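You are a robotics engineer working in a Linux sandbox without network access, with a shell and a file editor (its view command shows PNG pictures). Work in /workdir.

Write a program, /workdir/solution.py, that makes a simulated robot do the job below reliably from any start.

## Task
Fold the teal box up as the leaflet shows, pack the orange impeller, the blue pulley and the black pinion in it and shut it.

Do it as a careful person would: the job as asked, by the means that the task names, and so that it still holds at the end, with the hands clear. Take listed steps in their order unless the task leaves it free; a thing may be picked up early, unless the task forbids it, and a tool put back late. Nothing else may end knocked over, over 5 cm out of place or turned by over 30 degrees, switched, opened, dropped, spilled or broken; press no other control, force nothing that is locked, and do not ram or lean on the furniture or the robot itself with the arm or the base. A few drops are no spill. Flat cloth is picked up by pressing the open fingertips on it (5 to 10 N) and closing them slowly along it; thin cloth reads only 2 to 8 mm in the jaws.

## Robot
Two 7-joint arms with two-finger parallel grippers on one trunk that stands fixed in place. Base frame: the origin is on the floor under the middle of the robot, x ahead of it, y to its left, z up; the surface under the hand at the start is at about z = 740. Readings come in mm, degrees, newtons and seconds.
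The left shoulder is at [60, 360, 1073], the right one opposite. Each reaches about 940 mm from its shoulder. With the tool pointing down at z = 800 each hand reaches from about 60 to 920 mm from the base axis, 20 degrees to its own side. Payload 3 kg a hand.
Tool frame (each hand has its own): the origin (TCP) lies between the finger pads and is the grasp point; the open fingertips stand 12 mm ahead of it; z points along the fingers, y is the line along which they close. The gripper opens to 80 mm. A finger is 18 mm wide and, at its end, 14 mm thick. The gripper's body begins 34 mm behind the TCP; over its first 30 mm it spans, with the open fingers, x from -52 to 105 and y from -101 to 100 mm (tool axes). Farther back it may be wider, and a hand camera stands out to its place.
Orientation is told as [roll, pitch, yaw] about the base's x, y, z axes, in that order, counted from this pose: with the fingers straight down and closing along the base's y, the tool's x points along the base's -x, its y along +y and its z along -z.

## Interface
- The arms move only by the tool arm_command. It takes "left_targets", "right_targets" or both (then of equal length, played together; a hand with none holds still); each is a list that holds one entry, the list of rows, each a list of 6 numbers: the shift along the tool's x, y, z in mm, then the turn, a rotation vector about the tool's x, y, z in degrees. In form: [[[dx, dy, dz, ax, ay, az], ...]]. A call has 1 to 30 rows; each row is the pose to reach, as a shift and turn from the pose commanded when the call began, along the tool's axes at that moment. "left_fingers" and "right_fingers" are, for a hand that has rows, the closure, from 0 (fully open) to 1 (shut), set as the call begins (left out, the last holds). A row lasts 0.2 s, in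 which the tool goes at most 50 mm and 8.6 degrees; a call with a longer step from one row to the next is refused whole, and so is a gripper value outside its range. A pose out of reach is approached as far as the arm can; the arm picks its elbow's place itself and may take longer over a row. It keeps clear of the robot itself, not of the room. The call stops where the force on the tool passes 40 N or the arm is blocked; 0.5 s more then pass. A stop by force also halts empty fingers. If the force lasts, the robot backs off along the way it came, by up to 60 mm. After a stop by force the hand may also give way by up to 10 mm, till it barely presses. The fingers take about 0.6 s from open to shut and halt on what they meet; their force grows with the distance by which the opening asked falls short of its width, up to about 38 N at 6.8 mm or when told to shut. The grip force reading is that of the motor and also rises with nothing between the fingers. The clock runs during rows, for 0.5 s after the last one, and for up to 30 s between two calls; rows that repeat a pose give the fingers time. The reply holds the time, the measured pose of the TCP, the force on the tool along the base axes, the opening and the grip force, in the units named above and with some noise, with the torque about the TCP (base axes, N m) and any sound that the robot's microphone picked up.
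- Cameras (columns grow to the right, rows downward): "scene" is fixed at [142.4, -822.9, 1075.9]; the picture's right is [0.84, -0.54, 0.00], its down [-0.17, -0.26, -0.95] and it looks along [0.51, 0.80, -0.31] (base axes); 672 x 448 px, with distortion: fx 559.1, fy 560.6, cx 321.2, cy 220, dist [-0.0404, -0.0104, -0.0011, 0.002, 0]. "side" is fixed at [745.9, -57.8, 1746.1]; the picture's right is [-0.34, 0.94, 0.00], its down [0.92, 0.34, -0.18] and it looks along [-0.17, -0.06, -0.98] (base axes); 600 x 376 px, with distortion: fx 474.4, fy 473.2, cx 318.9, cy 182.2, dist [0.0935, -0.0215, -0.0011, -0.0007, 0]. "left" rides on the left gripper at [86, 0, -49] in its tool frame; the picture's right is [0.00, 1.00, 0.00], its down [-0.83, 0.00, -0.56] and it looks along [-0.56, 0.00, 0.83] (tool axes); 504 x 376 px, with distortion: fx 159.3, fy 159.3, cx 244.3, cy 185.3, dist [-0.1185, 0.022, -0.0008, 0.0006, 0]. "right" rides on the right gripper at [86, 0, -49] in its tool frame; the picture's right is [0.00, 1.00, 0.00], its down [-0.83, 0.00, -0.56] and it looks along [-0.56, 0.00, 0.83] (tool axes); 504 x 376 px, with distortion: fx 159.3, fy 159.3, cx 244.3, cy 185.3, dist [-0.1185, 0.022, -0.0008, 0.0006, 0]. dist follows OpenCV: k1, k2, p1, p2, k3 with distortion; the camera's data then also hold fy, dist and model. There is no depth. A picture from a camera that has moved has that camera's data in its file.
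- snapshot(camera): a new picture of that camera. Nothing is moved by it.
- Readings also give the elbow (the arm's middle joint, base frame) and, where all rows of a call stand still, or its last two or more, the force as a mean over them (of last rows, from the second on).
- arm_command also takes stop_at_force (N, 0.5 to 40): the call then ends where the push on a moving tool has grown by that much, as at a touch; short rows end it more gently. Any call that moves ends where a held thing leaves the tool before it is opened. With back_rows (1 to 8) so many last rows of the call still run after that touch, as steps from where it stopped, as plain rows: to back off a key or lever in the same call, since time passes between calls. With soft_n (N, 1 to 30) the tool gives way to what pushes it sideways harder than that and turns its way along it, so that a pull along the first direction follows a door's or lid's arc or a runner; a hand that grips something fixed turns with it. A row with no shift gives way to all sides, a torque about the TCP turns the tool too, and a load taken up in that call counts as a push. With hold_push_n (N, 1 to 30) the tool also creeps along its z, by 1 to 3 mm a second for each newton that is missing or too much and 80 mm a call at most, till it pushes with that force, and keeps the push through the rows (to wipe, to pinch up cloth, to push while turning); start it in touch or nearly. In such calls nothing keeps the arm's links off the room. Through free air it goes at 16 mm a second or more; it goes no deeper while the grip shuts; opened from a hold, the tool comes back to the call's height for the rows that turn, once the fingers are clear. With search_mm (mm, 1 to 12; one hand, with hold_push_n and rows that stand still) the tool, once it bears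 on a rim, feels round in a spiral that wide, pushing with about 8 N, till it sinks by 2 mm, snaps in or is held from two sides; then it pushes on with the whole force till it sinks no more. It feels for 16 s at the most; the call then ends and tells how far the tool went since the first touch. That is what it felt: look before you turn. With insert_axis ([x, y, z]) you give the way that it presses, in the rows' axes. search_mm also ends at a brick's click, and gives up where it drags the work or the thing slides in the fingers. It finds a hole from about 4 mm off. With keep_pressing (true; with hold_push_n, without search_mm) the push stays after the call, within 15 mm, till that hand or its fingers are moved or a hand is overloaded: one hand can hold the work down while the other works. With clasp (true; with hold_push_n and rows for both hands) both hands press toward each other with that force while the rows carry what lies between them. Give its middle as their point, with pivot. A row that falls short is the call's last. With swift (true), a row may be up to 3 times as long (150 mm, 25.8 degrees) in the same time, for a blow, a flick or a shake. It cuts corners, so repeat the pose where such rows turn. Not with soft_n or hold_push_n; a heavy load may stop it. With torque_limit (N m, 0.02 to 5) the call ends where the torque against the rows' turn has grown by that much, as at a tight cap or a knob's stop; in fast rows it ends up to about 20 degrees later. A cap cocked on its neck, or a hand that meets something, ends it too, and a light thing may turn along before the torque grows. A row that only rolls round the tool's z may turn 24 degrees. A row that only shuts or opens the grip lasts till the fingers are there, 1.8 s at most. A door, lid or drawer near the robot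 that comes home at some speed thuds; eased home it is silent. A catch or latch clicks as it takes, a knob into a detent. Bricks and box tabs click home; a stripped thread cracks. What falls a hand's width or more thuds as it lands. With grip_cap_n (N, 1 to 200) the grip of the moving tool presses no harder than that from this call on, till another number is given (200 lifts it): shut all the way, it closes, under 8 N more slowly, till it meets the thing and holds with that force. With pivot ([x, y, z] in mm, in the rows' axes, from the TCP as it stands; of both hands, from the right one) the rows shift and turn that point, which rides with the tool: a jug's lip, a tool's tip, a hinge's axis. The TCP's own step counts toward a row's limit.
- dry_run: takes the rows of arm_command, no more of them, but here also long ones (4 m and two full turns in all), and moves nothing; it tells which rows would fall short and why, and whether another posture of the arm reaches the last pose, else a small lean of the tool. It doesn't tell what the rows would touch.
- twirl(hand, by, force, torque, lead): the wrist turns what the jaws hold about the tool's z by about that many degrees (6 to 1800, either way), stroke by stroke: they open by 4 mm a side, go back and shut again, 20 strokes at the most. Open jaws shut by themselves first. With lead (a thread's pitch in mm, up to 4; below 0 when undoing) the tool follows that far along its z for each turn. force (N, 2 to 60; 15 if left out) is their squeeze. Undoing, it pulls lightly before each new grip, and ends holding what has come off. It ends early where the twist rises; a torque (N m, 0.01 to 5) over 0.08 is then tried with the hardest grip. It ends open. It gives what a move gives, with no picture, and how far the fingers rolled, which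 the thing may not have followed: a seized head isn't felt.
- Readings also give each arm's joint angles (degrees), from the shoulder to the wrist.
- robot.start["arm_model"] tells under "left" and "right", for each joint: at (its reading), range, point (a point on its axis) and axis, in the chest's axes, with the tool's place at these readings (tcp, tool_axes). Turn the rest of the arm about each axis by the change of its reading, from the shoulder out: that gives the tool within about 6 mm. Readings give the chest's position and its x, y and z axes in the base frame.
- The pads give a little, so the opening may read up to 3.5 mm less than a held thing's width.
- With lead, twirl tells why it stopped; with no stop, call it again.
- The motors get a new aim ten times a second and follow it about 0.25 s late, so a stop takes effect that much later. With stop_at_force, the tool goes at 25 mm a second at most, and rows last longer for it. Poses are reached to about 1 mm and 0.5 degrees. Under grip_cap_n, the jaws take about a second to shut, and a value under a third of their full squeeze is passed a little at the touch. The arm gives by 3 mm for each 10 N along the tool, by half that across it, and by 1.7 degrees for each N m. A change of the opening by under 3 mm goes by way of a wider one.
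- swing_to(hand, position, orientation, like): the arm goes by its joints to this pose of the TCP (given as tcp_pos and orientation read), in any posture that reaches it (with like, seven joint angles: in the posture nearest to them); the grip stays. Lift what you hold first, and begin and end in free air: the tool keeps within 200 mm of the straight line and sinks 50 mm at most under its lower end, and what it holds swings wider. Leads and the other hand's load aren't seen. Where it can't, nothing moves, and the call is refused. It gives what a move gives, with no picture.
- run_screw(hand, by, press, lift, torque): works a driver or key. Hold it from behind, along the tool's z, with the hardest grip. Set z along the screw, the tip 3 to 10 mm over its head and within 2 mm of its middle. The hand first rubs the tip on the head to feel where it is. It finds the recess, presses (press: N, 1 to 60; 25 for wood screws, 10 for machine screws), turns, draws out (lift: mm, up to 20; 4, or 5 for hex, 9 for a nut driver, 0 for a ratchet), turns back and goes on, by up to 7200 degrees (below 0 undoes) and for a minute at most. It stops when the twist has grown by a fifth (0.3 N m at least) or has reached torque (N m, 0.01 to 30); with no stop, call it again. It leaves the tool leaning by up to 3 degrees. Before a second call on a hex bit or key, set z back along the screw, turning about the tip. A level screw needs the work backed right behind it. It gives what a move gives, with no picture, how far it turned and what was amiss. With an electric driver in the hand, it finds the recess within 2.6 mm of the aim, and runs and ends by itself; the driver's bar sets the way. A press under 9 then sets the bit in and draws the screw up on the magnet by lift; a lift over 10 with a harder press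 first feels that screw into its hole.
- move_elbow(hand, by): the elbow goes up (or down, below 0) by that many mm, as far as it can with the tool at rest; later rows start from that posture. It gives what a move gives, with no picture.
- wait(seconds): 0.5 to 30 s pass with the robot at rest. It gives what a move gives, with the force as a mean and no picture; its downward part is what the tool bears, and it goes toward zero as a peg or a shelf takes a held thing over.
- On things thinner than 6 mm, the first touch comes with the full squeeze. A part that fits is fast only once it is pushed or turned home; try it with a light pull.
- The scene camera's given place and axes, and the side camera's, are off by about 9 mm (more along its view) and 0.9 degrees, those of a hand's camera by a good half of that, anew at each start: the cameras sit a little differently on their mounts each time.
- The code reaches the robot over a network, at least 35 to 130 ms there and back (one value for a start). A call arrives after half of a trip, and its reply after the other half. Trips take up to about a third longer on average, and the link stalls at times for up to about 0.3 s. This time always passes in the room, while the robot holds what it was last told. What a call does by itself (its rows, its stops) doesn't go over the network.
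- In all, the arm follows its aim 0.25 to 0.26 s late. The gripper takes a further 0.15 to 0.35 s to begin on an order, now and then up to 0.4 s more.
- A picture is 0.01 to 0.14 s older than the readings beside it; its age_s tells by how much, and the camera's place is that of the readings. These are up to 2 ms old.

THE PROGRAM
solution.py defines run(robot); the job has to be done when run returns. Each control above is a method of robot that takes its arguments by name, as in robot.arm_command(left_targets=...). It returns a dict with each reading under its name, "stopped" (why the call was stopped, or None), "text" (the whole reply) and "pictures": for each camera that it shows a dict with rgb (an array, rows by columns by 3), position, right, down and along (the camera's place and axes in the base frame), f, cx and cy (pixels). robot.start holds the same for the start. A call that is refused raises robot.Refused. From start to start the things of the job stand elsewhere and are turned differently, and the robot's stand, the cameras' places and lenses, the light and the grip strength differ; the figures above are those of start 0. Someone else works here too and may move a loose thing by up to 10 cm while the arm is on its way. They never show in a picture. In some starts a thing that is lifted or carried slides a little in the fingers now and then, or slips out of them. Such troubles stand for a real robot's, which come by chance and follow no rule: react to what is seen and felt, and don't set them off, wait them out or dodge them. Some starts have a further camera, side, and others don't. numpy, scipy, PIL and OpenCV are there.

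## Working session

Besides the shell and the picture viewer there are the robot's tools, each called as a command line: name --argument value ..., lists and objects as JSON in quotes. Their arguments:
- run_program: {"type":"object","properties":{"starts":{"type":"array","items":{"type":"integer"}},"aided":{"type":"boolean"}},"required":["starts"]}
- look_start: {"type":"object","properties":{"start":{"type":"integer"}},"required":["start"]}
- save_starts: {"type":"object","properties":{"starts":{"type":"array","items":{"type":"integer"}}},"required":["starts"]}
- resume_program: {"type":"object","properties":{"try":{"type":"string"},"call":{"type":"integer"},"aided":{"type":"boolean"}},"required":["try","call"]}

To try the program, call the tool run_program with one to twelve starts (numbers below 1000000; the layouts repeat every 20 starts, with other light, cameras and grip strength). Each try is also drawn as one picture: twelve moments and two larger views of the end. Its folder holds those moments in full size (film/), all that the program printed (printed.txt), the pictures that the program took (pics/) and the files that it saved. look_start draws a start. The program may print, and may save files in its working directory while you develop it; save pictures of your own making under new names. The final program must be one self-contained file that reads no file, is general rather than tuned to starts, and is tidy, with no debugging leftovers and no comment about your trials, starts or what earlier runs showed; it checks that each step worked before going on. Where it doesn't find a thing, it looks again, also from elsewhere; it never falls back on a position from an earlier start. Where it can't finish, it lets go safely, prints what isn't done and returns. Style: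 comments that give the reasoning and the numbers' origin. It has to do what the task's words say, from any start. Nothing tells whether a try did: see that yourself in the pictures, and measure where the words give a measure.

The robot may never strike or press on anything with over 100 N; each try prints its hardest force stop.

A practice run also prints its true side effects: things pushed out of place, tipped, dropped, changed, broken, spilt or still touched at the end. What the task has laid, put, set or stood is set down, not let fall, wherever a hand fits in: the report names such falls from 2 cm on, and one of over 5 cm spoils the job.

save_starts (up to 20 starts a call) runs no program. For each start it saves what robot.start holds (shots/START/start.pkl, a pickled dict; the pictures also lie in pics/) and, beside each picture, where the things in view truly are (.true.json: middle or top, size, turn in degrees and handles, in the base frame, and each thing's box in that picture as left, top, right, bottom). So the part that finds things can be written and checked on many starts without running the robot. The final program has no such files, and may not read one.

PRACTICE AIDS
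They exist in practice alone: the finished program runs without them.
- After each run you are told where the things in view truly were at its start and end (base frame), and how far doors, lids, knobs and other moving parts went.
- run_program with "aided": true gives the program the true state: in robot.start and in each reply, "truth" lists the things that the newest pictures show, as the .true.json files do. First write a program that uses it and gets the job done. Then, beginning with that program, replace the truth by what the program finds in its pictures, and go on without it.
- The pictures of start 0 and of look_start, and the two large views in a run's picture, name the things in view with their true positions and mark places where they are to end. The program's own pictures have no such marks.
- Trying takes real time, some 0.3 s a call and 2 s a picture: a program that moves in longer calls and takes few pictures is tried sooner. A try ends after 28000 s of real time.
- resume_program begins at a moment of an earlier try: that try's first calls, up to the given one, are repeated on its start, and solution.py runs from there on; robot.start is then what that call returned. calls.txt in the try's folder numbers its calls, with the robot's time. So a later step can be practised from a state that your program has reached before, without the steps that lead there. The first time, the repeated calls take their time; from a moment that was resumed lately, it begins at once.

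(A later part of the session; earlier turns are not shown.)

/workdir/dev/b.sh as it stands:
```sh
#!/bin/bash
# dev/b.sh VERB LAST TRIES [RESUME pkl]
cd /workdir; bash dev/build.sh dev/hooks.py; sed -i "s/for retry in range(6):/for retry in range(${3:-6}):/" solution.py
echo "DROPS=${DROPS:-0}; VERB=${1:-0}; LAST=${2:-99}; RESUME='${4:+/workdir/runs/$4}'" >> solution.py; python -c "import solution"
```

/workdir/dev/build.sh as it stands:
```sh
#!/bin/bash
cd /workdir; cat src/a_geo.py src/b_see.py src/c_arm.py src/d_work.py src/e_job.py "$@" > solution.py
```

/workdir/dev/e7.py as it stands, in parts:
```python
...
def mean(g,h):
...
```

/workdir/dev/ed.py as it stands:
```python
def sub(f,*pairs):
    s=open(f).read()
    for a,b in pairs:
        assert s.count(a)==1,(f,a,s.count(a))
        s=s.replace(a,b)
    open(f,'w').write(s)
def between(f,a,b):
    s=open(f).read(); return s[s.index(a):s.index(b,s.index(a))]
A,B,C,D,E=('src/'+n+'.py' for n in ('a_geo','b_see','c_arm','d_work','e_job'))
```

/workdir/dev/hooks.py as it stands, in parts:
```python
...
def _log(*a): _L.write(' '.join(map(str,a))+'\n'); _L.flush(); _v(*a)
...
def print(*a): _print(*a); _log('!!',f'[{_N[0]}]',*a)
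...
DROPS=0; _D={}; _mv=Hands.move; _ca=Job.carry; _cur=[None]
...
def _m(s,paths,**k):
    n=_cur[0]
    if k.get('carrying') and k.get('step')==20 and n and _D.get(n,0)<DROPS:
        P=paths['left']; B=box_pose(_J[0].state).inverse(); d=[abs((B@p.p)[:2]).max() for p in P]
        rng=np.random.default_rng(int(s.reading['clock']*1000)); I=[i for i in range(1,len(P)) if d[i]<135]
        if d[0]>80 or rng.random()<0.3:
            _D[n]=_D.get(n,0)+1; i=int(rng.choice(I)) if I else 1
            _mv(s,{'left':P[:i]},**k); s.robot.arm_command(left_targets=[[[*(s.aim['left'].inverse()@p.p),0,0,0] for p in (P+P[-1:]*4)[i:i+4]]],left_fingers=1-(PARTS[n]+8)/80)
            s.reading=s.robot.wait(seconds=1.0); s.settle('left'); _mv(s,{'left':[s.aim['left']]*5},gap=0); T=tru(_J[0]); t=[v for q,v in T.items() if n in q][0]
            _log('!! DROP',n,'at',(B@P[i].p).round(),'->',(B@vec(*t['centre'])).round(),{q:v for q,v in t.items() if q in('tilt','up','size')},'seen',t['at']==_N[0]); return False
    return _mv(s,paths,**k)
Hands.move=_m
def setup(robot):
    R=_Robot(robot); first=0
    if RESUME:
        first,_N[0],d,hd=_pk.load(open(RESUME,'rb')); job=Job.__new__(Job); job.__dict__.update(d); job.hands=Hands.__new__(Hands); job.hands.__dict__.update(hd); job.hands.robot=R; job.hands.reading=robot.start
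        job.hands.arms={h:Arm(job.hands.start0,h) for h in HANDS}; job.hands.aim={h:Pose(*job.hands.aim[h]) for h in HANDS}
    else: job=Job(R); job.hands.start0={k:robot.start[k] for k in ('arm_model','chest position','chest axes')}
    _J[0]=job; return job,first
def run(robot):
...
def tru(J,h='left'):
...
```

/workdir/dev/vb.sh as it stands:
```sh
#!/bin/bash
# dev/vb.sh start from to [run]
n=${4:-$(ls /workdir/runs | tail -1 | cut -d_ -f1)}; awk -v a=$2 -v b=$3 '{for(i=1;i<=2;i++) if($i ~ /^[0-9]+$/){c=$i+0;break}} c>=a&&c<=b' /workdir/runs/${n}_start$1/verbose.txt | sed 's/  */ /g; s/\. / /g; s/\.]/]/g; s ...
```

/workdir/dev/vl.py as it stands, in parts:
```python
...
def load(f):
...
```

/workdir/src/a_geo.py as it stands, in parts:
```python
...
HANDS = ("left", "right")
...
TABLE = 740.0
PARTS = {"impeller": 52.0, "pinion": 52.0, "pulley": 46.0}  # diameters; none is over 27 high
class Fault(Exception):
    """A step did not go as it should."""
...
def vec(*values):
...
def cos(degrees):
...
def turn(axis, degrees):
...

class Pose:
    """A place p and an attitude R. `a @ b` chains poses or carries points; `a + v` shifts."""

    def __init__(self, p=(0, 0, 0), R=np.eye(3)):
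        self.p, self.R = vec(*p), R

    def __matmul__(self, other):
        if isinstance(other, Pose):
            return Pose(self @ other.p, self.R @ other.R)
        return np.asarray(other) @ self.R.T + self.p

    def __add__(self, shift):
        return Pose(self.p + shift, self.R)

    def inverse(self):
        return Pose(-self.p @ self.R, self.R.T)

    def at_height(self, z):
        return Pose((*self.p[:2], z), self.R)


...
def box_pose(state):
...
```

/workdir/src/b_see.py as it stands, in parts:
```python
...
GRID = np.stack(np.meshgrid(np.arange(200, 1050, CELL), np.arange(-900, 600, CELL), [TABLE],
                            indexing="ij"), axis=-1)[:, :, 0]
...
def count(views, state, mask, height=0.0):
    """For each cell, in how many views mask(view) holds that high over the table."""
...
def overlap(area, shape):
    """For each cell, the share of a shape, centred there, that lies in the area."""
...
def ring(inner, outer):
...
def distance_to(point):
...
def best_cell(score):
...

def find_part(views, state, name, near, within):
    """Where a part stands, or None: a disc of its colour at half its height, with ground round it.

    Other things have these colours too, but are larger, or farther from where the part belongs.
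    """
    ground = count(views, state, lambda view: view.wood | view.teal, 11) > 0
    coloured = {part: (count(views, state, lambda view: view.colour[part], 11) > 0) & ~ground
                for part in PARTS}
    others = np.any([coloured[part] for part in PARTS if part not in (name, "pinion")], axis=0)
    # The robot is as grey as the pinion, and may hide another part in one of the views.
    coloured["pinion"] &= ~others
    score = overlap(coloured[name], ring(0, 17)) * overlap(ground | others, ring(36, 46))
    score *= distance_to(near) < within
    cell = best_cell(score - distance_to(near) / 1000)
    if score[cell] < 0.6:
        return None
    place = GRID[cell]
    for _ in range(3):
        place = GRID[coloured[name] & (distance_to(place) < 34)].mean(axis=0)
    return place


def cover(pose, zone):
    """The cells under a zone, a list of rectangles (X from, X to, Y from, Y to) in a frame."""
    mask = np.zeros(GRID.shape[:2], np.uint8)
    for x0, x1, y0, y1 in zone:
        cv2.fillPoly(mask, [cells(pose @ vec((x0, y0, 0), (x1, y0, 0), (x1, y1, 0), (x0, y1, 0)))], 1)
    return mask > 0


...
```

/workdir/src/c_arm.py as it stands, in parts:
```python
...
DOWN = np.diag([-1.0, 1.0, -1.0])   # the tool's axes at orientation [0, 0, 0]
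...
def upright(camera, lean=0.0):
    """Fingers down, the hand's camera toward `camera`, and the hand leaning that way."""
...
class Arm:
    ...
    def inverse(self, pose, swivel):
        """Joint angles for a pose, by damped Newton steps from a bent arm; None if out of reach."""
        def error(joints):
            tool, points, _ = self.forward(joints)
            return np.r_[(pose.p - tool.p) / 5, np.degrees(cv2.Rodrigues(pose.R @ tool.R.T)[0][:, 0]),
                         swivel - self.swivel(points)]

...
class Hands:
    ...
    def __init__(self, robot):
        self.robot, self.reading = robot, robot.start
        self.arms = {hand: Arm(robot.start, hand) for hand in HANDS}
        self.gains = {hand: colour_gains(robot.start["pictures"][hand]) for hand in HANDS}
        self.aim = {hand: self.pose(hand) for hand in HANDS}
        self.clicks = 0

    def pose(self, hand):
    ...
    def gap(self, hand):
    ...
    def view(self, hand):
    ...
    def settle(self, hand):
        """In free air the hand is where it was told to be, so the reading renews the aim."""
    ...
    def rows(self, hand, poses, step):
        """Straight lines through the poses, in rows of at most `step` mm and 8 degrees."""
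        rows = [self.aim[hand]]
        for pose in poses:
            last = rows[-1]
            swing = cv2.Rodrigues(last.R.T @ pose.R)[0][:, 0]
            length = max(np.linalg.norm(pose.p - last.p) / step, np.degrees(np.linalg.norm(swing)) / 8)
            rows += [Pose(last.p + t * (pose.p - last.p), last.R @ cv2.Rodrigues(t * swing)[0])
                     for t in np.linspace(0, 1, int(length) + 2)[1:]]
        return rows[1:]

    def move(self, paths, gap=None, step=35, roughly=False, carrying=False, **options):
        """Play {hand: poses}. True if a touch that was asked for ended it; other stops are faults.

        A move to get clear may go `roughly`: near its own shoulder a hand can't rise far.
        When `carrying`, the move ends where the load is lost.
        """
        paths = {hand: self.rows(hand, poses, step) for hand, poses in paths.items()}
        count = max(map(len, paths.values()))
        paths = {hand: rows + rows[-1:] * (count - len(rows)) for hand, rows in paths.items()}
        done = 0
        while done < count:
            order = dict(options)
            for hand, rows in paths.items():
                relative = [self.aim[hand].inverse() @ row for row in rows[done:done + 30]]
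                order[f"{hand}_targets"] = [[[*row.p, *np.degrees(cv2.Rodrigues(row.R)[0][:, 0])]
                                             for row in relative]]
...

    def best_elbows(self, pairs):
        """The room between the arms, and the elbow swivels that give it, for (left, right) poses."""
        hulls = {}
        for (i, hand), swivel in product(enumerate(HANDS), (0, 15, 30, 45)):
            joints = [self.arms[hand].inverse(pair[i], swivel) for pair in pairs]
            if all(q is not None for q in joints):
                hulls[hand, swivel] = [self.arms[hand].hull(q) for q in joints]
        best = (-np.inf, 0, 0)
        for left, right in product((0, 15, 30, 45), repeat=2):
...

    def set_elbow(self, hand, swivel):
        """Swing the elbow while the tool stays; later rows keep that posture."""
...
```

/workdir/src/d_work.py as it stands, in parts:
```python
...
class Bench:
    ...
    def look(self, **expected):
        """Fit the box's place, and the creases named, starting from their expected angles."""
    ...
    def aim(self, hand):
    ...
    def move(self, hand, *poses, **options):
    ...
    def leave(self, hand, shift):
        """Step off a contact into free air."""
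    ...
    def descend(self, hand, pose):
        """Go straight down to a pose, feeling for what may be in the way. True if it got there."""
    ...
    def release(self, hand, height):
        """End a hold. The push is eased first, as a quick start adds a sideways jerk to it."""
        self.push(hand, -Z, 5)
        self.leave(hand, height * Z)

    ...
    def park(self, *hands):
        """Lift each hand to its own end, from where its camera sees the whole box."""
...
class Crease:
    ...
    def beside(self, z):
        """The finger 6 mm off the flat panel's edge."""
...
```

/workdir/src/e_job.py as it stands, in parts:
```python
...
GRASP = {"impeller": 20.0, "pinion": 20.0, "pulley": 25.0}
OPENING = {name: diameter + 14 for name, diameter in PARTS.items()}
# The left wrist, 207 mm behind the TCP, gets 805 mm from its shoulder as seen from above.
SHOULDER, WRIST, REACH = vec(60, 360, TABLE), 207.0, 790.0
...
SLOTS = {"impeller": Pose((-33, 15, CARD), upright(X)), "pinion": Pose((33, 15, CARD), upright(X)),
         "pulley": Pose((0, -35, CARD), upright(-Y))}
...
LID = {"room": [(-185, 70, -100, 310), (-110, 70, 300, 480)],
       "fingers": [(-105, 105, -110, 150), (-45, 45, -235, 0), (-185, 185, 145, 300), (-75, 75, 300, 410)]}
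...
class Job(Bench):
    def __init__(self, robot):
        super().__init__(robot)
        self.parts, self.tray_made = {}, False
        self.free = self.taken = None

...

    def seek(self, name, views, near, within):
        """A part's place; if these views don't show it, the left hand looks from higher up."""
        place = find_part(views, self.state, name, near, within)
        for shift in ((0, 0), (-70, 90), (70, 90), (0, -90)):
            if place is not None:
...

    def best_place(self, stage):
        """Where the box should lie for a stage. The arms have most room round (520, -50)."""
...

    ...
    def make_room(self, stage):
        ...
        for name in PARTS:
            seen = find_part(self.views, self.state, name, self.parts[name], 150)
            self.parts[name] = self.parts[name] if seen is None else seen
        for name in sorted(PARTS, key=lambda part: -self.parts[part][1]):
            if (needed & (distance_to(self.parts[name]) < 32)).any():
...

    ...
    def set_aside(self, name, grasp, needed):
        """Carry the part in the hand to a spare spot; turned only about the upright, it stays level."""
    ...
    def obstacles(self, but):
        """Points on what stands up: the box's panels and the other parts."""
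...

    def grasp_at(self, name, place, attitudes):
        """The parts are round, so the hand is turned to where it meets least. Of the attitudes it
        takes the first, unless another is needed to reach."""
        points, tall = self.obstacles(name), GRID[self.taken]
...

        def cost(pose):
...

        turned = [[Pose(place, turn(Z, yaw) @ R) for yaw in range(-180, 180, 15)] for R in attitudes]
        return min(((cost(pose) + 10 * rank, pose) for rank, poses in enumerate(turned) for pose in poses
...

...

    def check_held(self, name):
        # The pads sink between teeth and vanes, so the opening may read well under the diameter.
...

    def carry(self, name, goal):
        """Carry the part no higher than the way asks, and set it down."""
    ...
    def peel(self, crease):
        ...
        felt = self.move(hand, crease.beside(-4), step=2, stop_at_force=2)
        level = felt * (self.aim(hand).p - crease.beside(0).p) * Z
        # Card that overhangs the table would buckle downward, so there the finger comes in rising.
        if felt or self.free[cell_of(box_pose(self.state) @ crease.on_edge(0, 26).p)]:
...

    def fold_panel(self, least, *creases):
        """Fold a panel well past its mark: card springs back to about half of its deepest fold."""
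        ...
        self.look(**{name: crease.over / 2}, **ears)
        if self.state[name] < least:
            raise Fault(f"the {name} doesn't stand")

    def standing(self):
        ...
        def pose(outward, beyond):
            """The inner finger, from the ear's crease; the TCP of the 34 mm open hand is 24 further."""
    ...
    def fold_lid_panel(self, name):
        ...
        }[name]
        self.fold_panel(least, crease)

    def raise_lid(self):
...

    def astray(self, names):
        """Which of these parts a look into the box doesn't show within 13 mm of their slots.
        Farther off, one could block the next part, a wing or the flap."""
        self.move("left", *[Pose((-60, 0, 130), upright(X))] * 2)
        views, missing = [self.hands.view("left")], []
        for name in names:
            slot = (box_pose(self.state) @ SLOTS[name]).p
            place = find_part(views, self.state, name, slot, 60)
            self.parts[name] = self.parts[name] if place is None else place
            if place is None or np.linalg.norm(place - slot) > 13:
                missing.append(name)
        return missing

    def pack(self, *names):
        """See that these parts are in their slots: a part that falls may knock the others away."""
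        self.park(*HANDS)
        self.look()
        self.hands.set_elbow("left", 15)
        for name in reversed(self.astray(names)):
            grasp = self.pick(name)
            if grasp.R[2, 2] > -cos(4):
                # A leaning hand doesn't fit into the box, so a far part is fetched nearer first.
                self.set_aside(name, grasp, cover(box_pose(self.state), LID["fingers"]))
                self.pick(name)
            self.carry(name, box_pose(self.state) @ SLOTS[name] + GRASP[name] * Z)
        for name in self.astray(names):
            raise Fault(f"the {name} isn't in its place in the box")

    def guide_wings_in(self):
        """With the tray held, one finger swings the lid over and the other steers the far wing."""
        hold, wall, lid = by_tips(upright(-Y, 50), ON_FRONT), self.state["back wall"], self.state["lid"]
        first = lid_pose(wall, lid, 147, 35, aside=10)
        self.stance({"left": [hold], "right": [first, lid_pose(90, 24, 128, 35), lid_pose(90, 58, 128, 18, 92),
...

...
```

```bash
cd /workdir; cat > dev/t23.py <<'E'
# python dev/t23.py run:part:index ... : last pictures of failed picks, with masks
exec(open('dev/vl.py').read())
import pickle
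ims=[]
for a in sys.argv[1:]:
    run,part,k=a.split(':'); run=f'068_start{run}' if len(run)==3 else run
    F=sorted(f for f in glob.glob(f'runs/{run}/pics/*left.png') if '/000_' not in f); v=load(F[int(k)]); st=pickle.load(open(f'runs/{run}/looks.pkl','rb'))[-1][1]
    im=v.rgb[:270,:,::-1].copy(); m=v.colour[part][:270]
    cs,_=cv2.findContours(np.uint8(m),cv2.RETR_LIST,cv2.CHAIN_APPROX_NONE); cv2.drawContours(im,cs,-1,(255,0,255),1)
    p=find_part([v],st,part,box_pose(st).p,200); print(a,(box_pose(st).inverse()@v.given.p).round(),None if p is None else (box_pose(st).inverse()@p).round())
    ims.append(im)
while len(ims)%3: ims.append(0*im)
cv2.imwrite('dev/v/a.png',np.vstack([np.hstack(ims[i:i+3]) for i in range(0,len(ims),3)]))
E
python dev/t23.py 140:pulley:-2 148:pulley:-2 143:pinion:-2 144:impeller:-2 150:impeller:-2 141:impeller:-1 146:pinion:-1 151:pulley:-1 147:pinion:-1; bash dev/vb.sh 145 455 466 068 | cut -c1-150
```

```text
140:pulley:-2 [-11. -30. 140.] [ -31. -135.    0.]
148:pulley:-2 [ -20. -139.  143.] [-18. -33.   0.]
143:pinion:-2 [ -25. -122.  137.] [-49. -16.   0.]
144:impeller:-2 [-11. -63. 133.] [-117. -114.    0.]
150:impeller:-2 [ -80. -131.  138.] [-41. -16.   0.]
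141:impeller:-1 [-26. -92. 134.] [-107. -113.    0.]
146:pinion:-1 [ 74.  43. 137.] [ 51. -40.   0.]
151:pulley:-1 [ 49. -55. 140.] [-41. -50.   0.]
147:pinion:-1 [ 25.  -0. 179.] [48. 17.  0.]
 look 455 523,-54,180 mv5 err 0,0,0 n 340 bw~17 lid~-3 | 
#12 pack the impeller call 455 t=721
 456 l 1 [-1.5 -199.2 170.8] F [0 0 -1] g 79.5 
 look 458 523,-54,180 mv0 err 0,0,0 n 332 | 
 460 l 13 [-6.050e+01 -1.000e-01 1.302e+02] F [1 1 0] g 79.5 
 462 l 9 [-219.3 -143 83.7] F [0 0 1] g 65.8 
 464 l 1 [-220.3 -140 83.7] F [0 -1 0] g 65.8 
 465 l 13 S [-220.2 -141.3 22.4] F [0 0 -1] g 65.8 
 466 l 9 G [-220.4 -141.3 22.3] F [-1 0 -1] g 47.0 
```

View /workdir/dev/v/a.png

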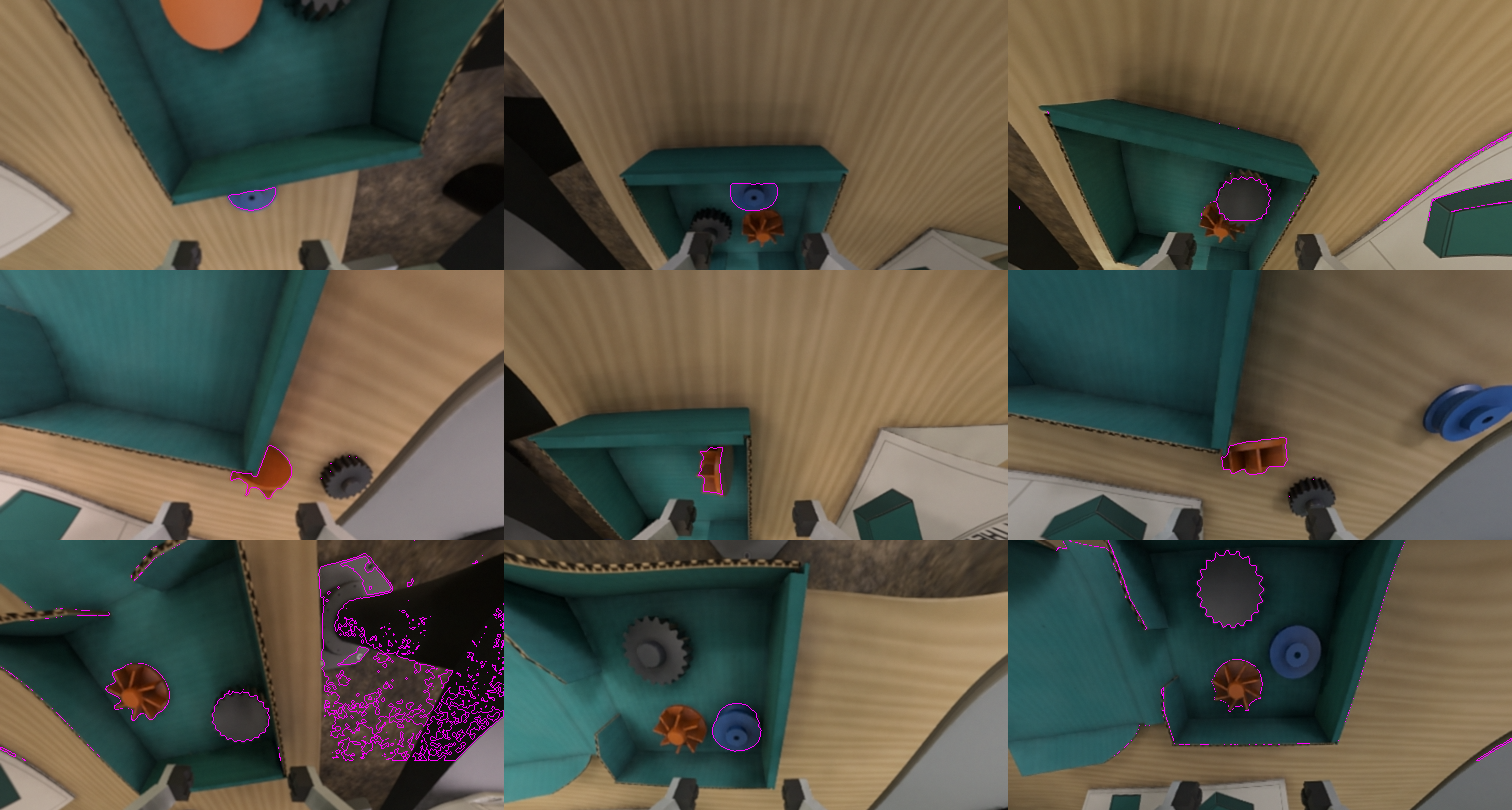

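```bash
cd /workdir; bash dev/vb.sh 145 478 490 068 | cut -c1-130; echo; bash dev/vb.sh 148 458 468 068 | cut -c1-130; echo;  bash dev/vb.sh 140 322 334 068 | cut -c1-130; echo; bash dev/vb.sh 146 311 323 068 | cut -c1-130; bash dev/vb.sh 142 700 710 068 | grep look | cut -c1-130; grep -h -o "other [0-9]*" runs/068_start1*/verbose.txt | awk '{c[int($2/3)*3]++} END{for(k in c) print k,c[k]}' | sort -n | tr '\n' ';'
```

```text
 look 478 523,-54,181 mv0 err 0,0,1 n 307 | 
 479 l 13 [-60.9 -0.9 132 ] F [0 0 0] g 19.8 
 481 l 14 [-64.7 -15.6 88.7] F [0 0 0] g 66.2 
 :: 483 left hand out of reach, approached as far as the arm can: row 6 (row 6: joint 7 at its end (1 is at the shoulder); short b
 483 l 25 [-71.1 -20.2 90.2] F [0 -2 0] g 66.2 
!! [483] Trying to pack the impeller: a pose is out of reach
 484 l 6 G [-71.1 -20.3 90.2] F [0 0 1] g 79.9 
 485 l 3 [-72.1 -20.3 151.3] F [1 0 1] g 79.9 GAP 32 sw -87 -0
 486 r 6 G [2.1 260.2 169.9] F [0 0 0] g 69.8 GAP 32 sw -87 -0
 :: 487 left hand out of reach, approached as far as the arm can: row 1 (row 1: joint 7 at its end (1 is at the shoulder); short b
 487 l 19 [-72 -20.2 151.2] F [0 -1 0] g 79.9 GAP 32 sw -87 -0
!! [487] Trying to pack the impeller: a pose is out of reach
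 488 l 6 G [-72 -20.2 151.2] F [0 0 0] g 79.9 GAP 32 sw -87 -0
 489 r 6 G [2.1 260.2 169.9] F [-1 0 -1] g 79.5 GAP 31 sw -87 -0
 :: 490 left hand out of reach, approached as far as the arm can: row 1 (row 1: joint 7 at its end (1 is at the shoulder); short b
 490 l 19 [-72 -20.1 151.2] F [0 0 0] g 79.9 GAP 31 sw -87 -0
!! [490] Trying to pack the impeller: a pose is out of reach

 458 l 1 [-0.3 -88.2 86.8] F [0 1 -1] g 79.9 
 459 l 2 S [0.1 -87.2 79.8] F [-1 -1 0] g 79.9 
 460 l 5 S [-0.9 -88.5 68.9] F [0 -1 1] g 79.8 touch 
 461 l 9 HKI [-1 -88.3 68.7] F [2 -1 12] g 79.9 
 462 l 9 HKI [-1 -88.3 68.6] F [2 -2 18] g 79.9 
 look 464 515,-50,181 mv2 err -0,1,1 n 282 | 
 465 r 1 [75 248.8 88.5] F [0 -1 0] g 30.0 other 18 
 466 r 12 S [75.4 249.7 31.6] F [0 0 0] g 30.0 other 17 
 STOP 467 stopped in row 2 (left hand): the force on the tool passed its limit at 40 N (the readings are from after the 
 467 r 6 [75.5 250.2 31.7] F [0 1 0] g 2.5 touch 
!! [467] Trying to raise the lid: stopped in row 2 (left hand): the force on the tool passed its limit at 40 N (the readings are f
 468 l 6 G [0.1 -88 68.7] F [-1 -1 3] g 79.9 

 322 l 9 [131.2 203.1 11.7] F [6 -3 0] g 0.0 other 30 GAP 24 sw 7 42
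 323 l 12 [113.8 202.4 45.1] F [9 -5 2] g 0.0 other 27 lid=-2 flap=2 nw=44 GAP 30 sw 7 42
 324 l 3 [145.2 202.8 46.1] F [-1 1 0] g 0.0 other 29 lid=-0 flap=0 nw=18 GAP 32 sw 7 42
 look 326 561,-53,179 mv12 err 1,0,-0 n 101 nw~19 | 
 327 l 1 [143.6 202.8 45.6] F [0 0 0] g 0.0 other 28 GAP 33 sw 7 42
 328 l 6 S [143.7 204 16.7] F [0 0 0] g 0.0 other 28 GAP 28 sw 7 42
 329 l 28 [56.6 203.3 19.5] F [3 -4 6] g 0.0 other 27 nw=172 
 330 l 12 [112.4 203.2 46.3] F [0 0 1] g 0.0 other 27 nw=92 GAP 33 sw 8 42
 331 l 2 [112.8 204 98.2] F [1 0 0] g 0.0 other 28 GAP 32 sw 8 42
 332 l 12 [25.1 -199.2 171.6] F [0 1 0] g 0.0 other 28 
 STOP 333 stopped in row 3 (right hand): the force on the tool passed its limit at 40 N (the readings are from after the
 333 r 9 HKI [0.4 302.9 17 ] F [0 0 1] g 75.9 touch 
!! [333] Trying to fold the near wing: stopped in row 3 (right hand): the force on the tool passed its limit at 40 N (the readings
 334 l 6 G [24.7 -198.6 170.6] F [0 0 0] g 20.0 

 311 r 14 S [-0.9 303 24.1] F [-1 -1 1] g 75.6 
 312 r 5 S [0 302.1 17 ] F [0 1 0] g 75.6 touch 
 313 r 9 HKI [-0.4 302.1 16.5] F [5 1 22] g 75.4 
 314 r 9 HKI [-0.4 302 16.6] F [7 1 28] g 75.4 
 look 316 518,-52,178 mv1 err 1,1,0 n 200 | 
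 317 l 1 [140.1 203 91.5] F [0 0 0] g 0.0 other 29 
 318 l 15 S [140.2 203.5 17.4] F [1 0 0] g 0.0 other 29 
 319 l 5 S [140.4 202.2 9.2] F [2 -1 2] g 0.0 touch other 29 
 320 l 1 [140.4 202.3 9.2] F [1 -2 0] g 0.0 other 28 
 321 l 9 [140 202.5 9.3] F [25 -10 6] g 0.0 other 30 
 STOP 322 stopped in row 9 (left hand): the force on the tool passed its limit at 43 N (the readings are from after the 
 322 l 12 [138 203 14.9] F [0 0 0] g 0.0 touch other 5 
!! [322] Trying to fold the near wing: stopped in row 9 (left hand): the force on the tool passed its limit at 43 N (the readings 
 323 l 6 G [142 203.2 14 ] F [6 -1 5] g 19.1 GAP 45 sw 3 51
 look 705 518,-46,180 mv7 err -1,-0,-1 n 472 | 
 look 707 518,-47,181 mv0 err -1,-1,-0 n 468 bw~92 lid~88 | 
0 12;3 11;6 33;9 19;12 100;15 120;18 16;24 6;27 317;30 471;33 10;
```

```bash
cd /workdir; grep -h -A0 -E " [lr] 5 S .*g 0\.[0-9] touch" runs/06[678]_start*/verbose.txt | sed 's/.*S \[//; s/\].*//' | awk '$3<16{print int(($3-12.4)*2+100.5)/2-50}' | sort -n | uniq -c | tr '\n' ';'; echo; python - <<'E'
exec(open('dev/ed.py').read())
def edit(f):
    global s,F; F=f; s=open(f).read()
def rep(a,b,new):
    global s
    i=s.index(a); j=s.index(b,i); s=s[:i]+new+s[j:]; open(F,'w').write(s)
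def r1(a,b):
    global s
    assert s.count(a)==1,a; s=s.replace(a,b); open(F,'w').write(s)
edit(B)
rep("def find_part(","def cover(",'''def find_part(views, state, name, near, within):
    """The cells that a part covers, or None: a patch of its colour with ground round it.

    Other things have these colours too, but are larger, or farther from where the part belongs.
    """
    ground = count(views, state, lambda view: view.wood | view.teal, 11) > 0
    coloured = {part: (count(views, state, lambda view: view.colour[part], 11) > 0) & ~ground
                for part in PARTS}
    # The robot is as grey as the pinion, and may hide another part in one of the views.
    coloured["pinion"] &= ~coloured["impeller"] & ~coloured["pulley"]
    others = np.any([coloured[part] for part in PARTS if part != name], axis=0)
    score = overlap(coloured[name], ring(0, 15)) * overlap(ground | others, ring(36, 46))
    score *= distance_to(near) < within
    cell = best_cell(score - distance_to(near) / 1000)
    if score[cell] < 0.6:
        return None
    patch = GRID[cell][None]
    for _ in range(3):
        patch = GRID[coloured[name] & (distance_to(patch.mean(axis=0)) < 34)]
    return patch


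''')
edit(C)
r1("        self.clicks = 0\n","        self.pushes, self.clicks = {}, 0\n")
rep('''        paths = {hand: self.rows(hand, poses, step) for hand, poses in paths.items()}
        count''',"    def best_elbows",'''        for hand in paths:
            self.pushes[hand] = options if "keep_pressing" in options else None
        while paths:
            paths = {hand: self.rows(hand, poses, step) for hand, poses in paths.items()}
            played, order = min(30, max(map(len, paths.values()))), dict(options)
            for hand, rows in paths.items():
                rows += rows[-1:] * (played - len(rows))
                relative = [self.aim[hand].inverse() @ row for row in rows[:played]]
                order[f"{hand}_targets"] = [[[*row.p, *rotation_vector(row.R)] for row in relative]]
                if gap is not None:
                    order[f"{hand}_fingers"] = 1 - gap / 80
            self.reading = self.robot.arm_command(**order)
            self.clicks += str(self.reading.get("heard")).count("click")
            stop, short = self.reading["stopped"] or "", "out of reach" in self.reading["text"]
            for hand, rows in paths.items():
                adrift = stop or short or "hold_push_n" in options
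                self.aim[hand] = self.pose(hand) if adrift else rows[played - 1]
            lost = "left the tool" in stop
            if short and roughly or lost and carrying:
                break
            if short:
                raise Fault("a pose is out of reach")
            if "was asked" in stop:
                return True
            if stop:
                # Card that springs out of the fingers counts as lost too; callers read the gap.
                if not (lost or self.press_again(stop, paths)):
                    raise Fault(stop)
                played = int(stop.split("row ")[1].split()[0]) - 1
            paths = {hand: rows[played:] for hand, rows in paths.items() if rows[played:]}
        return False

    def press_again(self, stop, moving):
        """A jolt may trip the force stop of the hand that holds the card down, and that ends its
        push. It is taken up again, once and more gently. False if that wasn't the trouble."""
        for hand, push in self.pushes.items():
            if push and hand not in moving and f"({hand} hand)" in stop:
                self.settle(hand)
                self.move({hand: [self.aim[hand]] * 9}, **{**push, "hold_push_n": 0.7 * push["hold_push_n"]})
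                self.pushes[hand] = None
                return True
        return False

''')
r1('''            swing = cv2.Rodrigues(last.R.T @ pose.R)[0][:, 0]
            length = max(np.linalg.norm(pose.p - last.p) / step, np.degrees(np.linalg.norm(swing)) / 8)
            rows += [Pose(last.p + t * (pose.p - last.p), last.R @ cv2.Rodrigues(t * swing)[0])
''','''            swing = rotation_vector(last.R.T @ pose.R)
            length = max(np.linalg.norm(pose.p - last.p) / step, np.linalg.norm(swing) / 8)
            rows += [Pose(last.p + t * (pose.p - last.p), last.R @ turn(swing, t))
''')
r1("np.degrees(cv2.Rodrigues(pose.R @ tool.R.T)[0][:, 0]),\n                         swivel","rotation_vector(pose.R @ tool.R.T), swivel")
edit(A)
r1('''class Pose:''','''def rotation_vector(R):
    return np.degrees(cv2.Rodrigues(R)[0][:, 0])


class Pose:''')
edit(D)
r1('''        self.push(hand, -Z, 5)
''','''        with suppress(Fault):  # a force stop ends the push as well
            self.push(hand, -Z, 5)
''')
edit(E)
r1("self.parts, self.tray_made = {}, False","self.parts, self.packed, self.tray_made = {}, set(), False")
rep('        place = find_part(views, self.state, name, near, within)\n        for shift',"    def best_place",'''        patch = find_part(views, self.state, name, near, within)
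        for shift in ((0, 0), (-70, 90), (70, 90), (0, -90)):
            if patch is None:
                now, x, y = self.hands.aim["left"], *(near[:2] + shift)
                self.hands.move({"left": [now.at_height(max(now.p[2], TABLE + 200)),
                                          Pose((np.clip(x, 440, 600), y, TABLE + 250), DOWN)]})
                patch = find_part([self.hands.view("left")], self.state, name, near, max(within, 300))
        if patch is None:
            raise Fault(f"the {name} isn't in sight")
        return patch.mean(axis=0)

''')
r1('''            seen = find_part(self.views, self.state, name, self.parts[name], 150)
            self.parts[name] = self.parts[name] if seen is None else seen
''','''            self.spot(name, self.views, self.parts[name], 150)
''')
r1('''    def seek(self''','''    def spot(self, name, views, near, within):
        """Note a part's place if these views show it, and give the cells that it covers."""
        patch = find_part(views, self.state, name, near, within)
        if patch is not None:
            self.parts[name] = patch.mean(axis=0)
        return patch

    def seek(self''')
r1('''    def grasp_at(self, name, place, attitudes):
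        """The parts are round, so the hand is turned to where it meets least. Of the attitudes it
        takes the first, unless another is needed to reach."""''','''    def grasp_at(self, name, place, attitudes, offset=(0, 0, 0)):
        """The parts are round, so the hand is turned to where it meets least. Of the attitudes it
        takes the first, unless another is needed to reach. `offset` is in the tool's axes."""''')
rep('        turned = [[Pose(place',"    def check_held",'''        # Within this half turn, the short way between two poses never crosses the wrist's end stop.
        turned = [[Pose(place, turn(Z, yaw) @ R) @ Pose(offset) for yaw in range(-180, 180, 15)] for R in attitudes]
        return min(((cost(pose) + 10 * rank, pose) for rank, poses in enumerate(turned) for pose in poses
                    if pose.R[0, 0] < 0.15 * pose.R[1, 0]), key=lambda rated: rated[0])[1]

    def locate(self, name):
        """Look at a part from right above, where no wall hides it and its height doesn't shift it.
        Gives the direction of its axis if it has tipped on to its rim, else None."""
        for _ in range(4):
            eye, now = self.grasp_at(name, self.parts[name], LEANS, OVERHEAD), self.hands.aim["left"]
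            self.hands.move({"left": [now.at_height(max(now.p[2], eye.p[2])), eye, eye]}, gap=OPENING[name])
            self.hands.settle("left")
            views, thought = [self.hands.view("left")], self.parts[name]
            patch = self.spot(name, views, thought, 60)
            if patch is None:
                self.parts[name] = self.seek(name, views, thought, 150)
            elif np.linalg.norm(self.parts[name] - thought) < 15:
                (narrow, wide), axes = np.linalg.eigh(np.cov(patch[:, :2].T))
                return vec(*axes[:, 0], 0) if narrow < 0.8 ** 2 * wide else None
        raise Fault(f"the {name} doesn't stay in its place")

    def pick(self, name):
        """Grasp a part. One that fell may lie where the fingers don't fit, or on its rim."""
        for _ in range(5):
            axis = self.locate(name)
            if axis is None:
                grasp = self.grasp_at(name, self.parts[name], LEANS)
                self.hands.move({"left": [grasp + 70 * Z] * 2})
                if self.descend("left", box_pose(self.state).inverse() @ grasp):
                    self.move("left", *[self.aim("left")] * 9, gap=0, grip_cap_n=18)
                    self.check_held(name)
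                    return grasp
                self.leave("left", (90 - self.aim("left").p[2]) * Z)
                axis = self.locate(name)
            self.nudge(name, [turn(Z, yaw) @ X for yaw in range(0, 360, 15)] if axis is None else [axis, -axis])
        raise Fault(f"the fingers don't get round the {name}")

    def nudge(self, name, ways):
        """Put the fingertips on a part and draw it the way that has most room. Drawn along its axis,
        a part on its rim falls flat."""
        place, points = self.parts[name], self.obstacles(name)
        way = max(ways, key=lambda way: sum(np.linalg.norm((points - place - far * way)[:, :2], axis=1).min()
                                            for far in (10, 25, 40)))
        over = self.grasp_at(name, place, LEANS)
        self.hands.move({"left": [over.at_height(TABLE + 90)] * 5 + [over.at_height(TABLE + 75)]}, gap=0)
        if self.hands.move({"left": [over]}, step=3, stop_at_force=3):
            self.push("left", -Z, 5, *(self.aim("left") + far * way @ box_pose(self.state).R for far in range(0, 41, 4)))
        self.leave("left", (90 - self.aim("left").p[2]) * Z)

''')
r1("OPENING = {name: diameter + 14 for name, diameter in PARTS.items()}\n","""OPENING = {name: diameter + 12 for name, diameter in PARTS.items()}
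LEANS = [upright(-X, lean) for lean in (0, 10, 20)]  # a leaning hand reaches farther
OVERHEAD = (-86, 0, -80)  # from a grasp to where the camera, 86 mm beside the TCP, is over the part
""")
rep("    def astray(self","    def guide_wings_in",'''    def astray(self, names):
        """Which of these parts haven't been set down in their slots, or are seen over 11 mm off
        them, where they could block the next part, a wing or the flap."""
        self.move("left", *[Pose((-86, 0, 130), upright(X))] * 2)
        views = [self.hands.view("left")]
        for name in self.packed.copy():
            slot = box_pose(self.state) @ SLOTS[name].p * (1, 1, 0) + TABLE * Z
            if self.spot(name, views, slot, 60) is None or np.linalg.norm(self.parts[name] - slot) > 11:
                self.packed.remove(name)
        return [name for name in names if name not in self.packed]

    def pack(self, *names):
        """See that these parts are in their slots: one that falls may knock the others away."""
        self.park(*HANDS)
        self.look()
        self.hands.set_elbow("left", 15)
        for _ in range(4):
            slots = {name: box_pose(self.state) @ SLOTS[name] for name in self.astray(names)}
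            if not slots:
                return
            name = max(slots, key=lambda part: min(np.linalg.norm(self.parts[other] - slots[part].p)
                                                   for other in PARTS if other != part))
            grasp = self.pick(name)
            if grasp.R[2, 2] > -cos(4):
                # A leaning hand doesn't fit into the box, so a far part is fetched nearer first.
                self.set_aside(name, grasp, cover(box_pose(self.state), LID["fingers"]))
                self.pick(name)
            self.carry(name, slots[name] + GRASP[name] * Z)
            self.packed.add(name)
        raise Fault(f"the {name} doesn't stay in its place in the box")

''')
r1('''        level = felt * (self.aim(hand).p - crease.beside(0).p) * Z
''','''        # The touch corrects the pose's error of a millimetre; a lower one was on the table's edge.
        level = felt * max(-1, self.aim(hand).p[2] - crease.beside(0).p[2]) * Z
''')
r1('''        }[name]
        self.fold_panel(least, crease)''','''        }[name]
        if self.state[name] < least:
            self.fold_panel(least, crease)''')
edit('dev/hooks.py')
rep("            _mv(s,{'left':P[:i]},**k)","; T=tru",'''            _mv(s,{'left':P[:i]},**k); _mv(s,{'left':(P+P[-1:]*4)[i:i+3]},step=20,gap=PARTS[n]+8)
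            s.reading=s.robot.wait(seconds=1.0); s.settle('left'); _mv(s,{'left':[s.aim['left']]*5},gap=0)''')
r1("{q:v for q,v in t.items() if q in('tilt','up','size')},'seen',t['at']==_N[0])","t['tilt'])")
r1('''    _J[0]=job; return''','''    if RESUME and FIX:
        job.hands.pushes={}; _N[0]=FIX; job.state=_pk.load(open(RESUME[:RESUME.rindex('/')]+'/looks.pkl','rb'))[-1][1]; [job.hands.settle(h) for h in HANDS]; _J[0]=job; job.park(*HANDS); job.move('left',Pose((-86,-30,200),upright(X))); T=tru(job)
        for n in PARTS: job.parts[n]=next((vec(*t['centre'][:2],TABLE)+(6,6,0) for q,t in T.items() if n in q),job.parts[n])
        job.packed=set(list(SLOTS)[:first-12])
    _J[0]=job; return''')
r1("def setup(robot):",'''def _tp(J,n):
    t=[v for q,v in _T.items() if n in q][0]; return f"{(box_pose(J.state).inverse()@vec(*t['centre'])).round().astype(int)} t{t['tilt']}"
_lo=Job.locate
def _l(s,n):
    a=_lo(s,n); B=box_pose(s.state); _log('  locate',_N[0],n,(B.inverse()@s.parts[n])[:2].round().astype(int),'true',_tp(s,n) if _T else '','' if a is None else f'axis {(a@B.R)[:2].round(1)}'); return a
Job.locate=_l
_nu=Job.nudge
def _n(s,n,w): _log('  NUDGE',_N[0],n,len(w)); _nu(s,n,w)
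Job.nudge=_n
def setup(robot):''')
s=open('dev/b.sh').read().replace('echo "DROPS','echo "FIX=${FIX:-0}; DROPS'); open('dev/b.sh','w').write(s)
E
bash dev/b.sh; for s in 150 141 146 151 143; do tail -1 runs/068_start$s/calls.txt; ls runs/068_start$s/step1[2-5].pkl | tail -1; done
```

```text
    125 -12.5;      1 -3;     12 0;    106 0.5;      7 1;
563 898.2 s arm_command
runs/068_start150/step12.pkl
547 868.2 s arm_command
runs/068_start141/step12.pkl
704 1197.5 s arm_command
runs/068_start146/step13.pkl
704 1168.9 s arm_command
runs/068_start151/step14.pkl
627 1035.5 s arm_command
runs/068_start143/step13.pkl
```

```bash
cd /workdir; ls; wc -l src/*.py; cat dev/b.sh; cat dev/build.sh
```

```text
dev
log.txt
pics
runs
shots
solution.py
src
start0
verbose.txt
  157 src/a_geo.py
  262 src/b_see.py
  209 src/c_arm.py
  205 src/d_work.py
  613 src/e_job.py
 1446 total
#!/bin/bash
# dev/b.sh VERB LAST TRIES [RESUME pkl]
cd /workdir; bash dev/build.sh dev/hooks.py; sed -i "s/for retry in range(6):/for retry in range(${3:-6}):/" solution.py
echo "FIX=${FIX:-0}; DROPS=${DROPS:-0}; VERB=${1:-0}; LAST=${2:-99}; RESUME='${4:+/workdir/runs/$4}'" >> solution.py; python -c "import solution"
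#!/bin/bash
cd /workdir; cat src/a_geo.py src/b_see.py src/c_arm.py src/d_work.py src/e_job.py "$@" > solution.py
```

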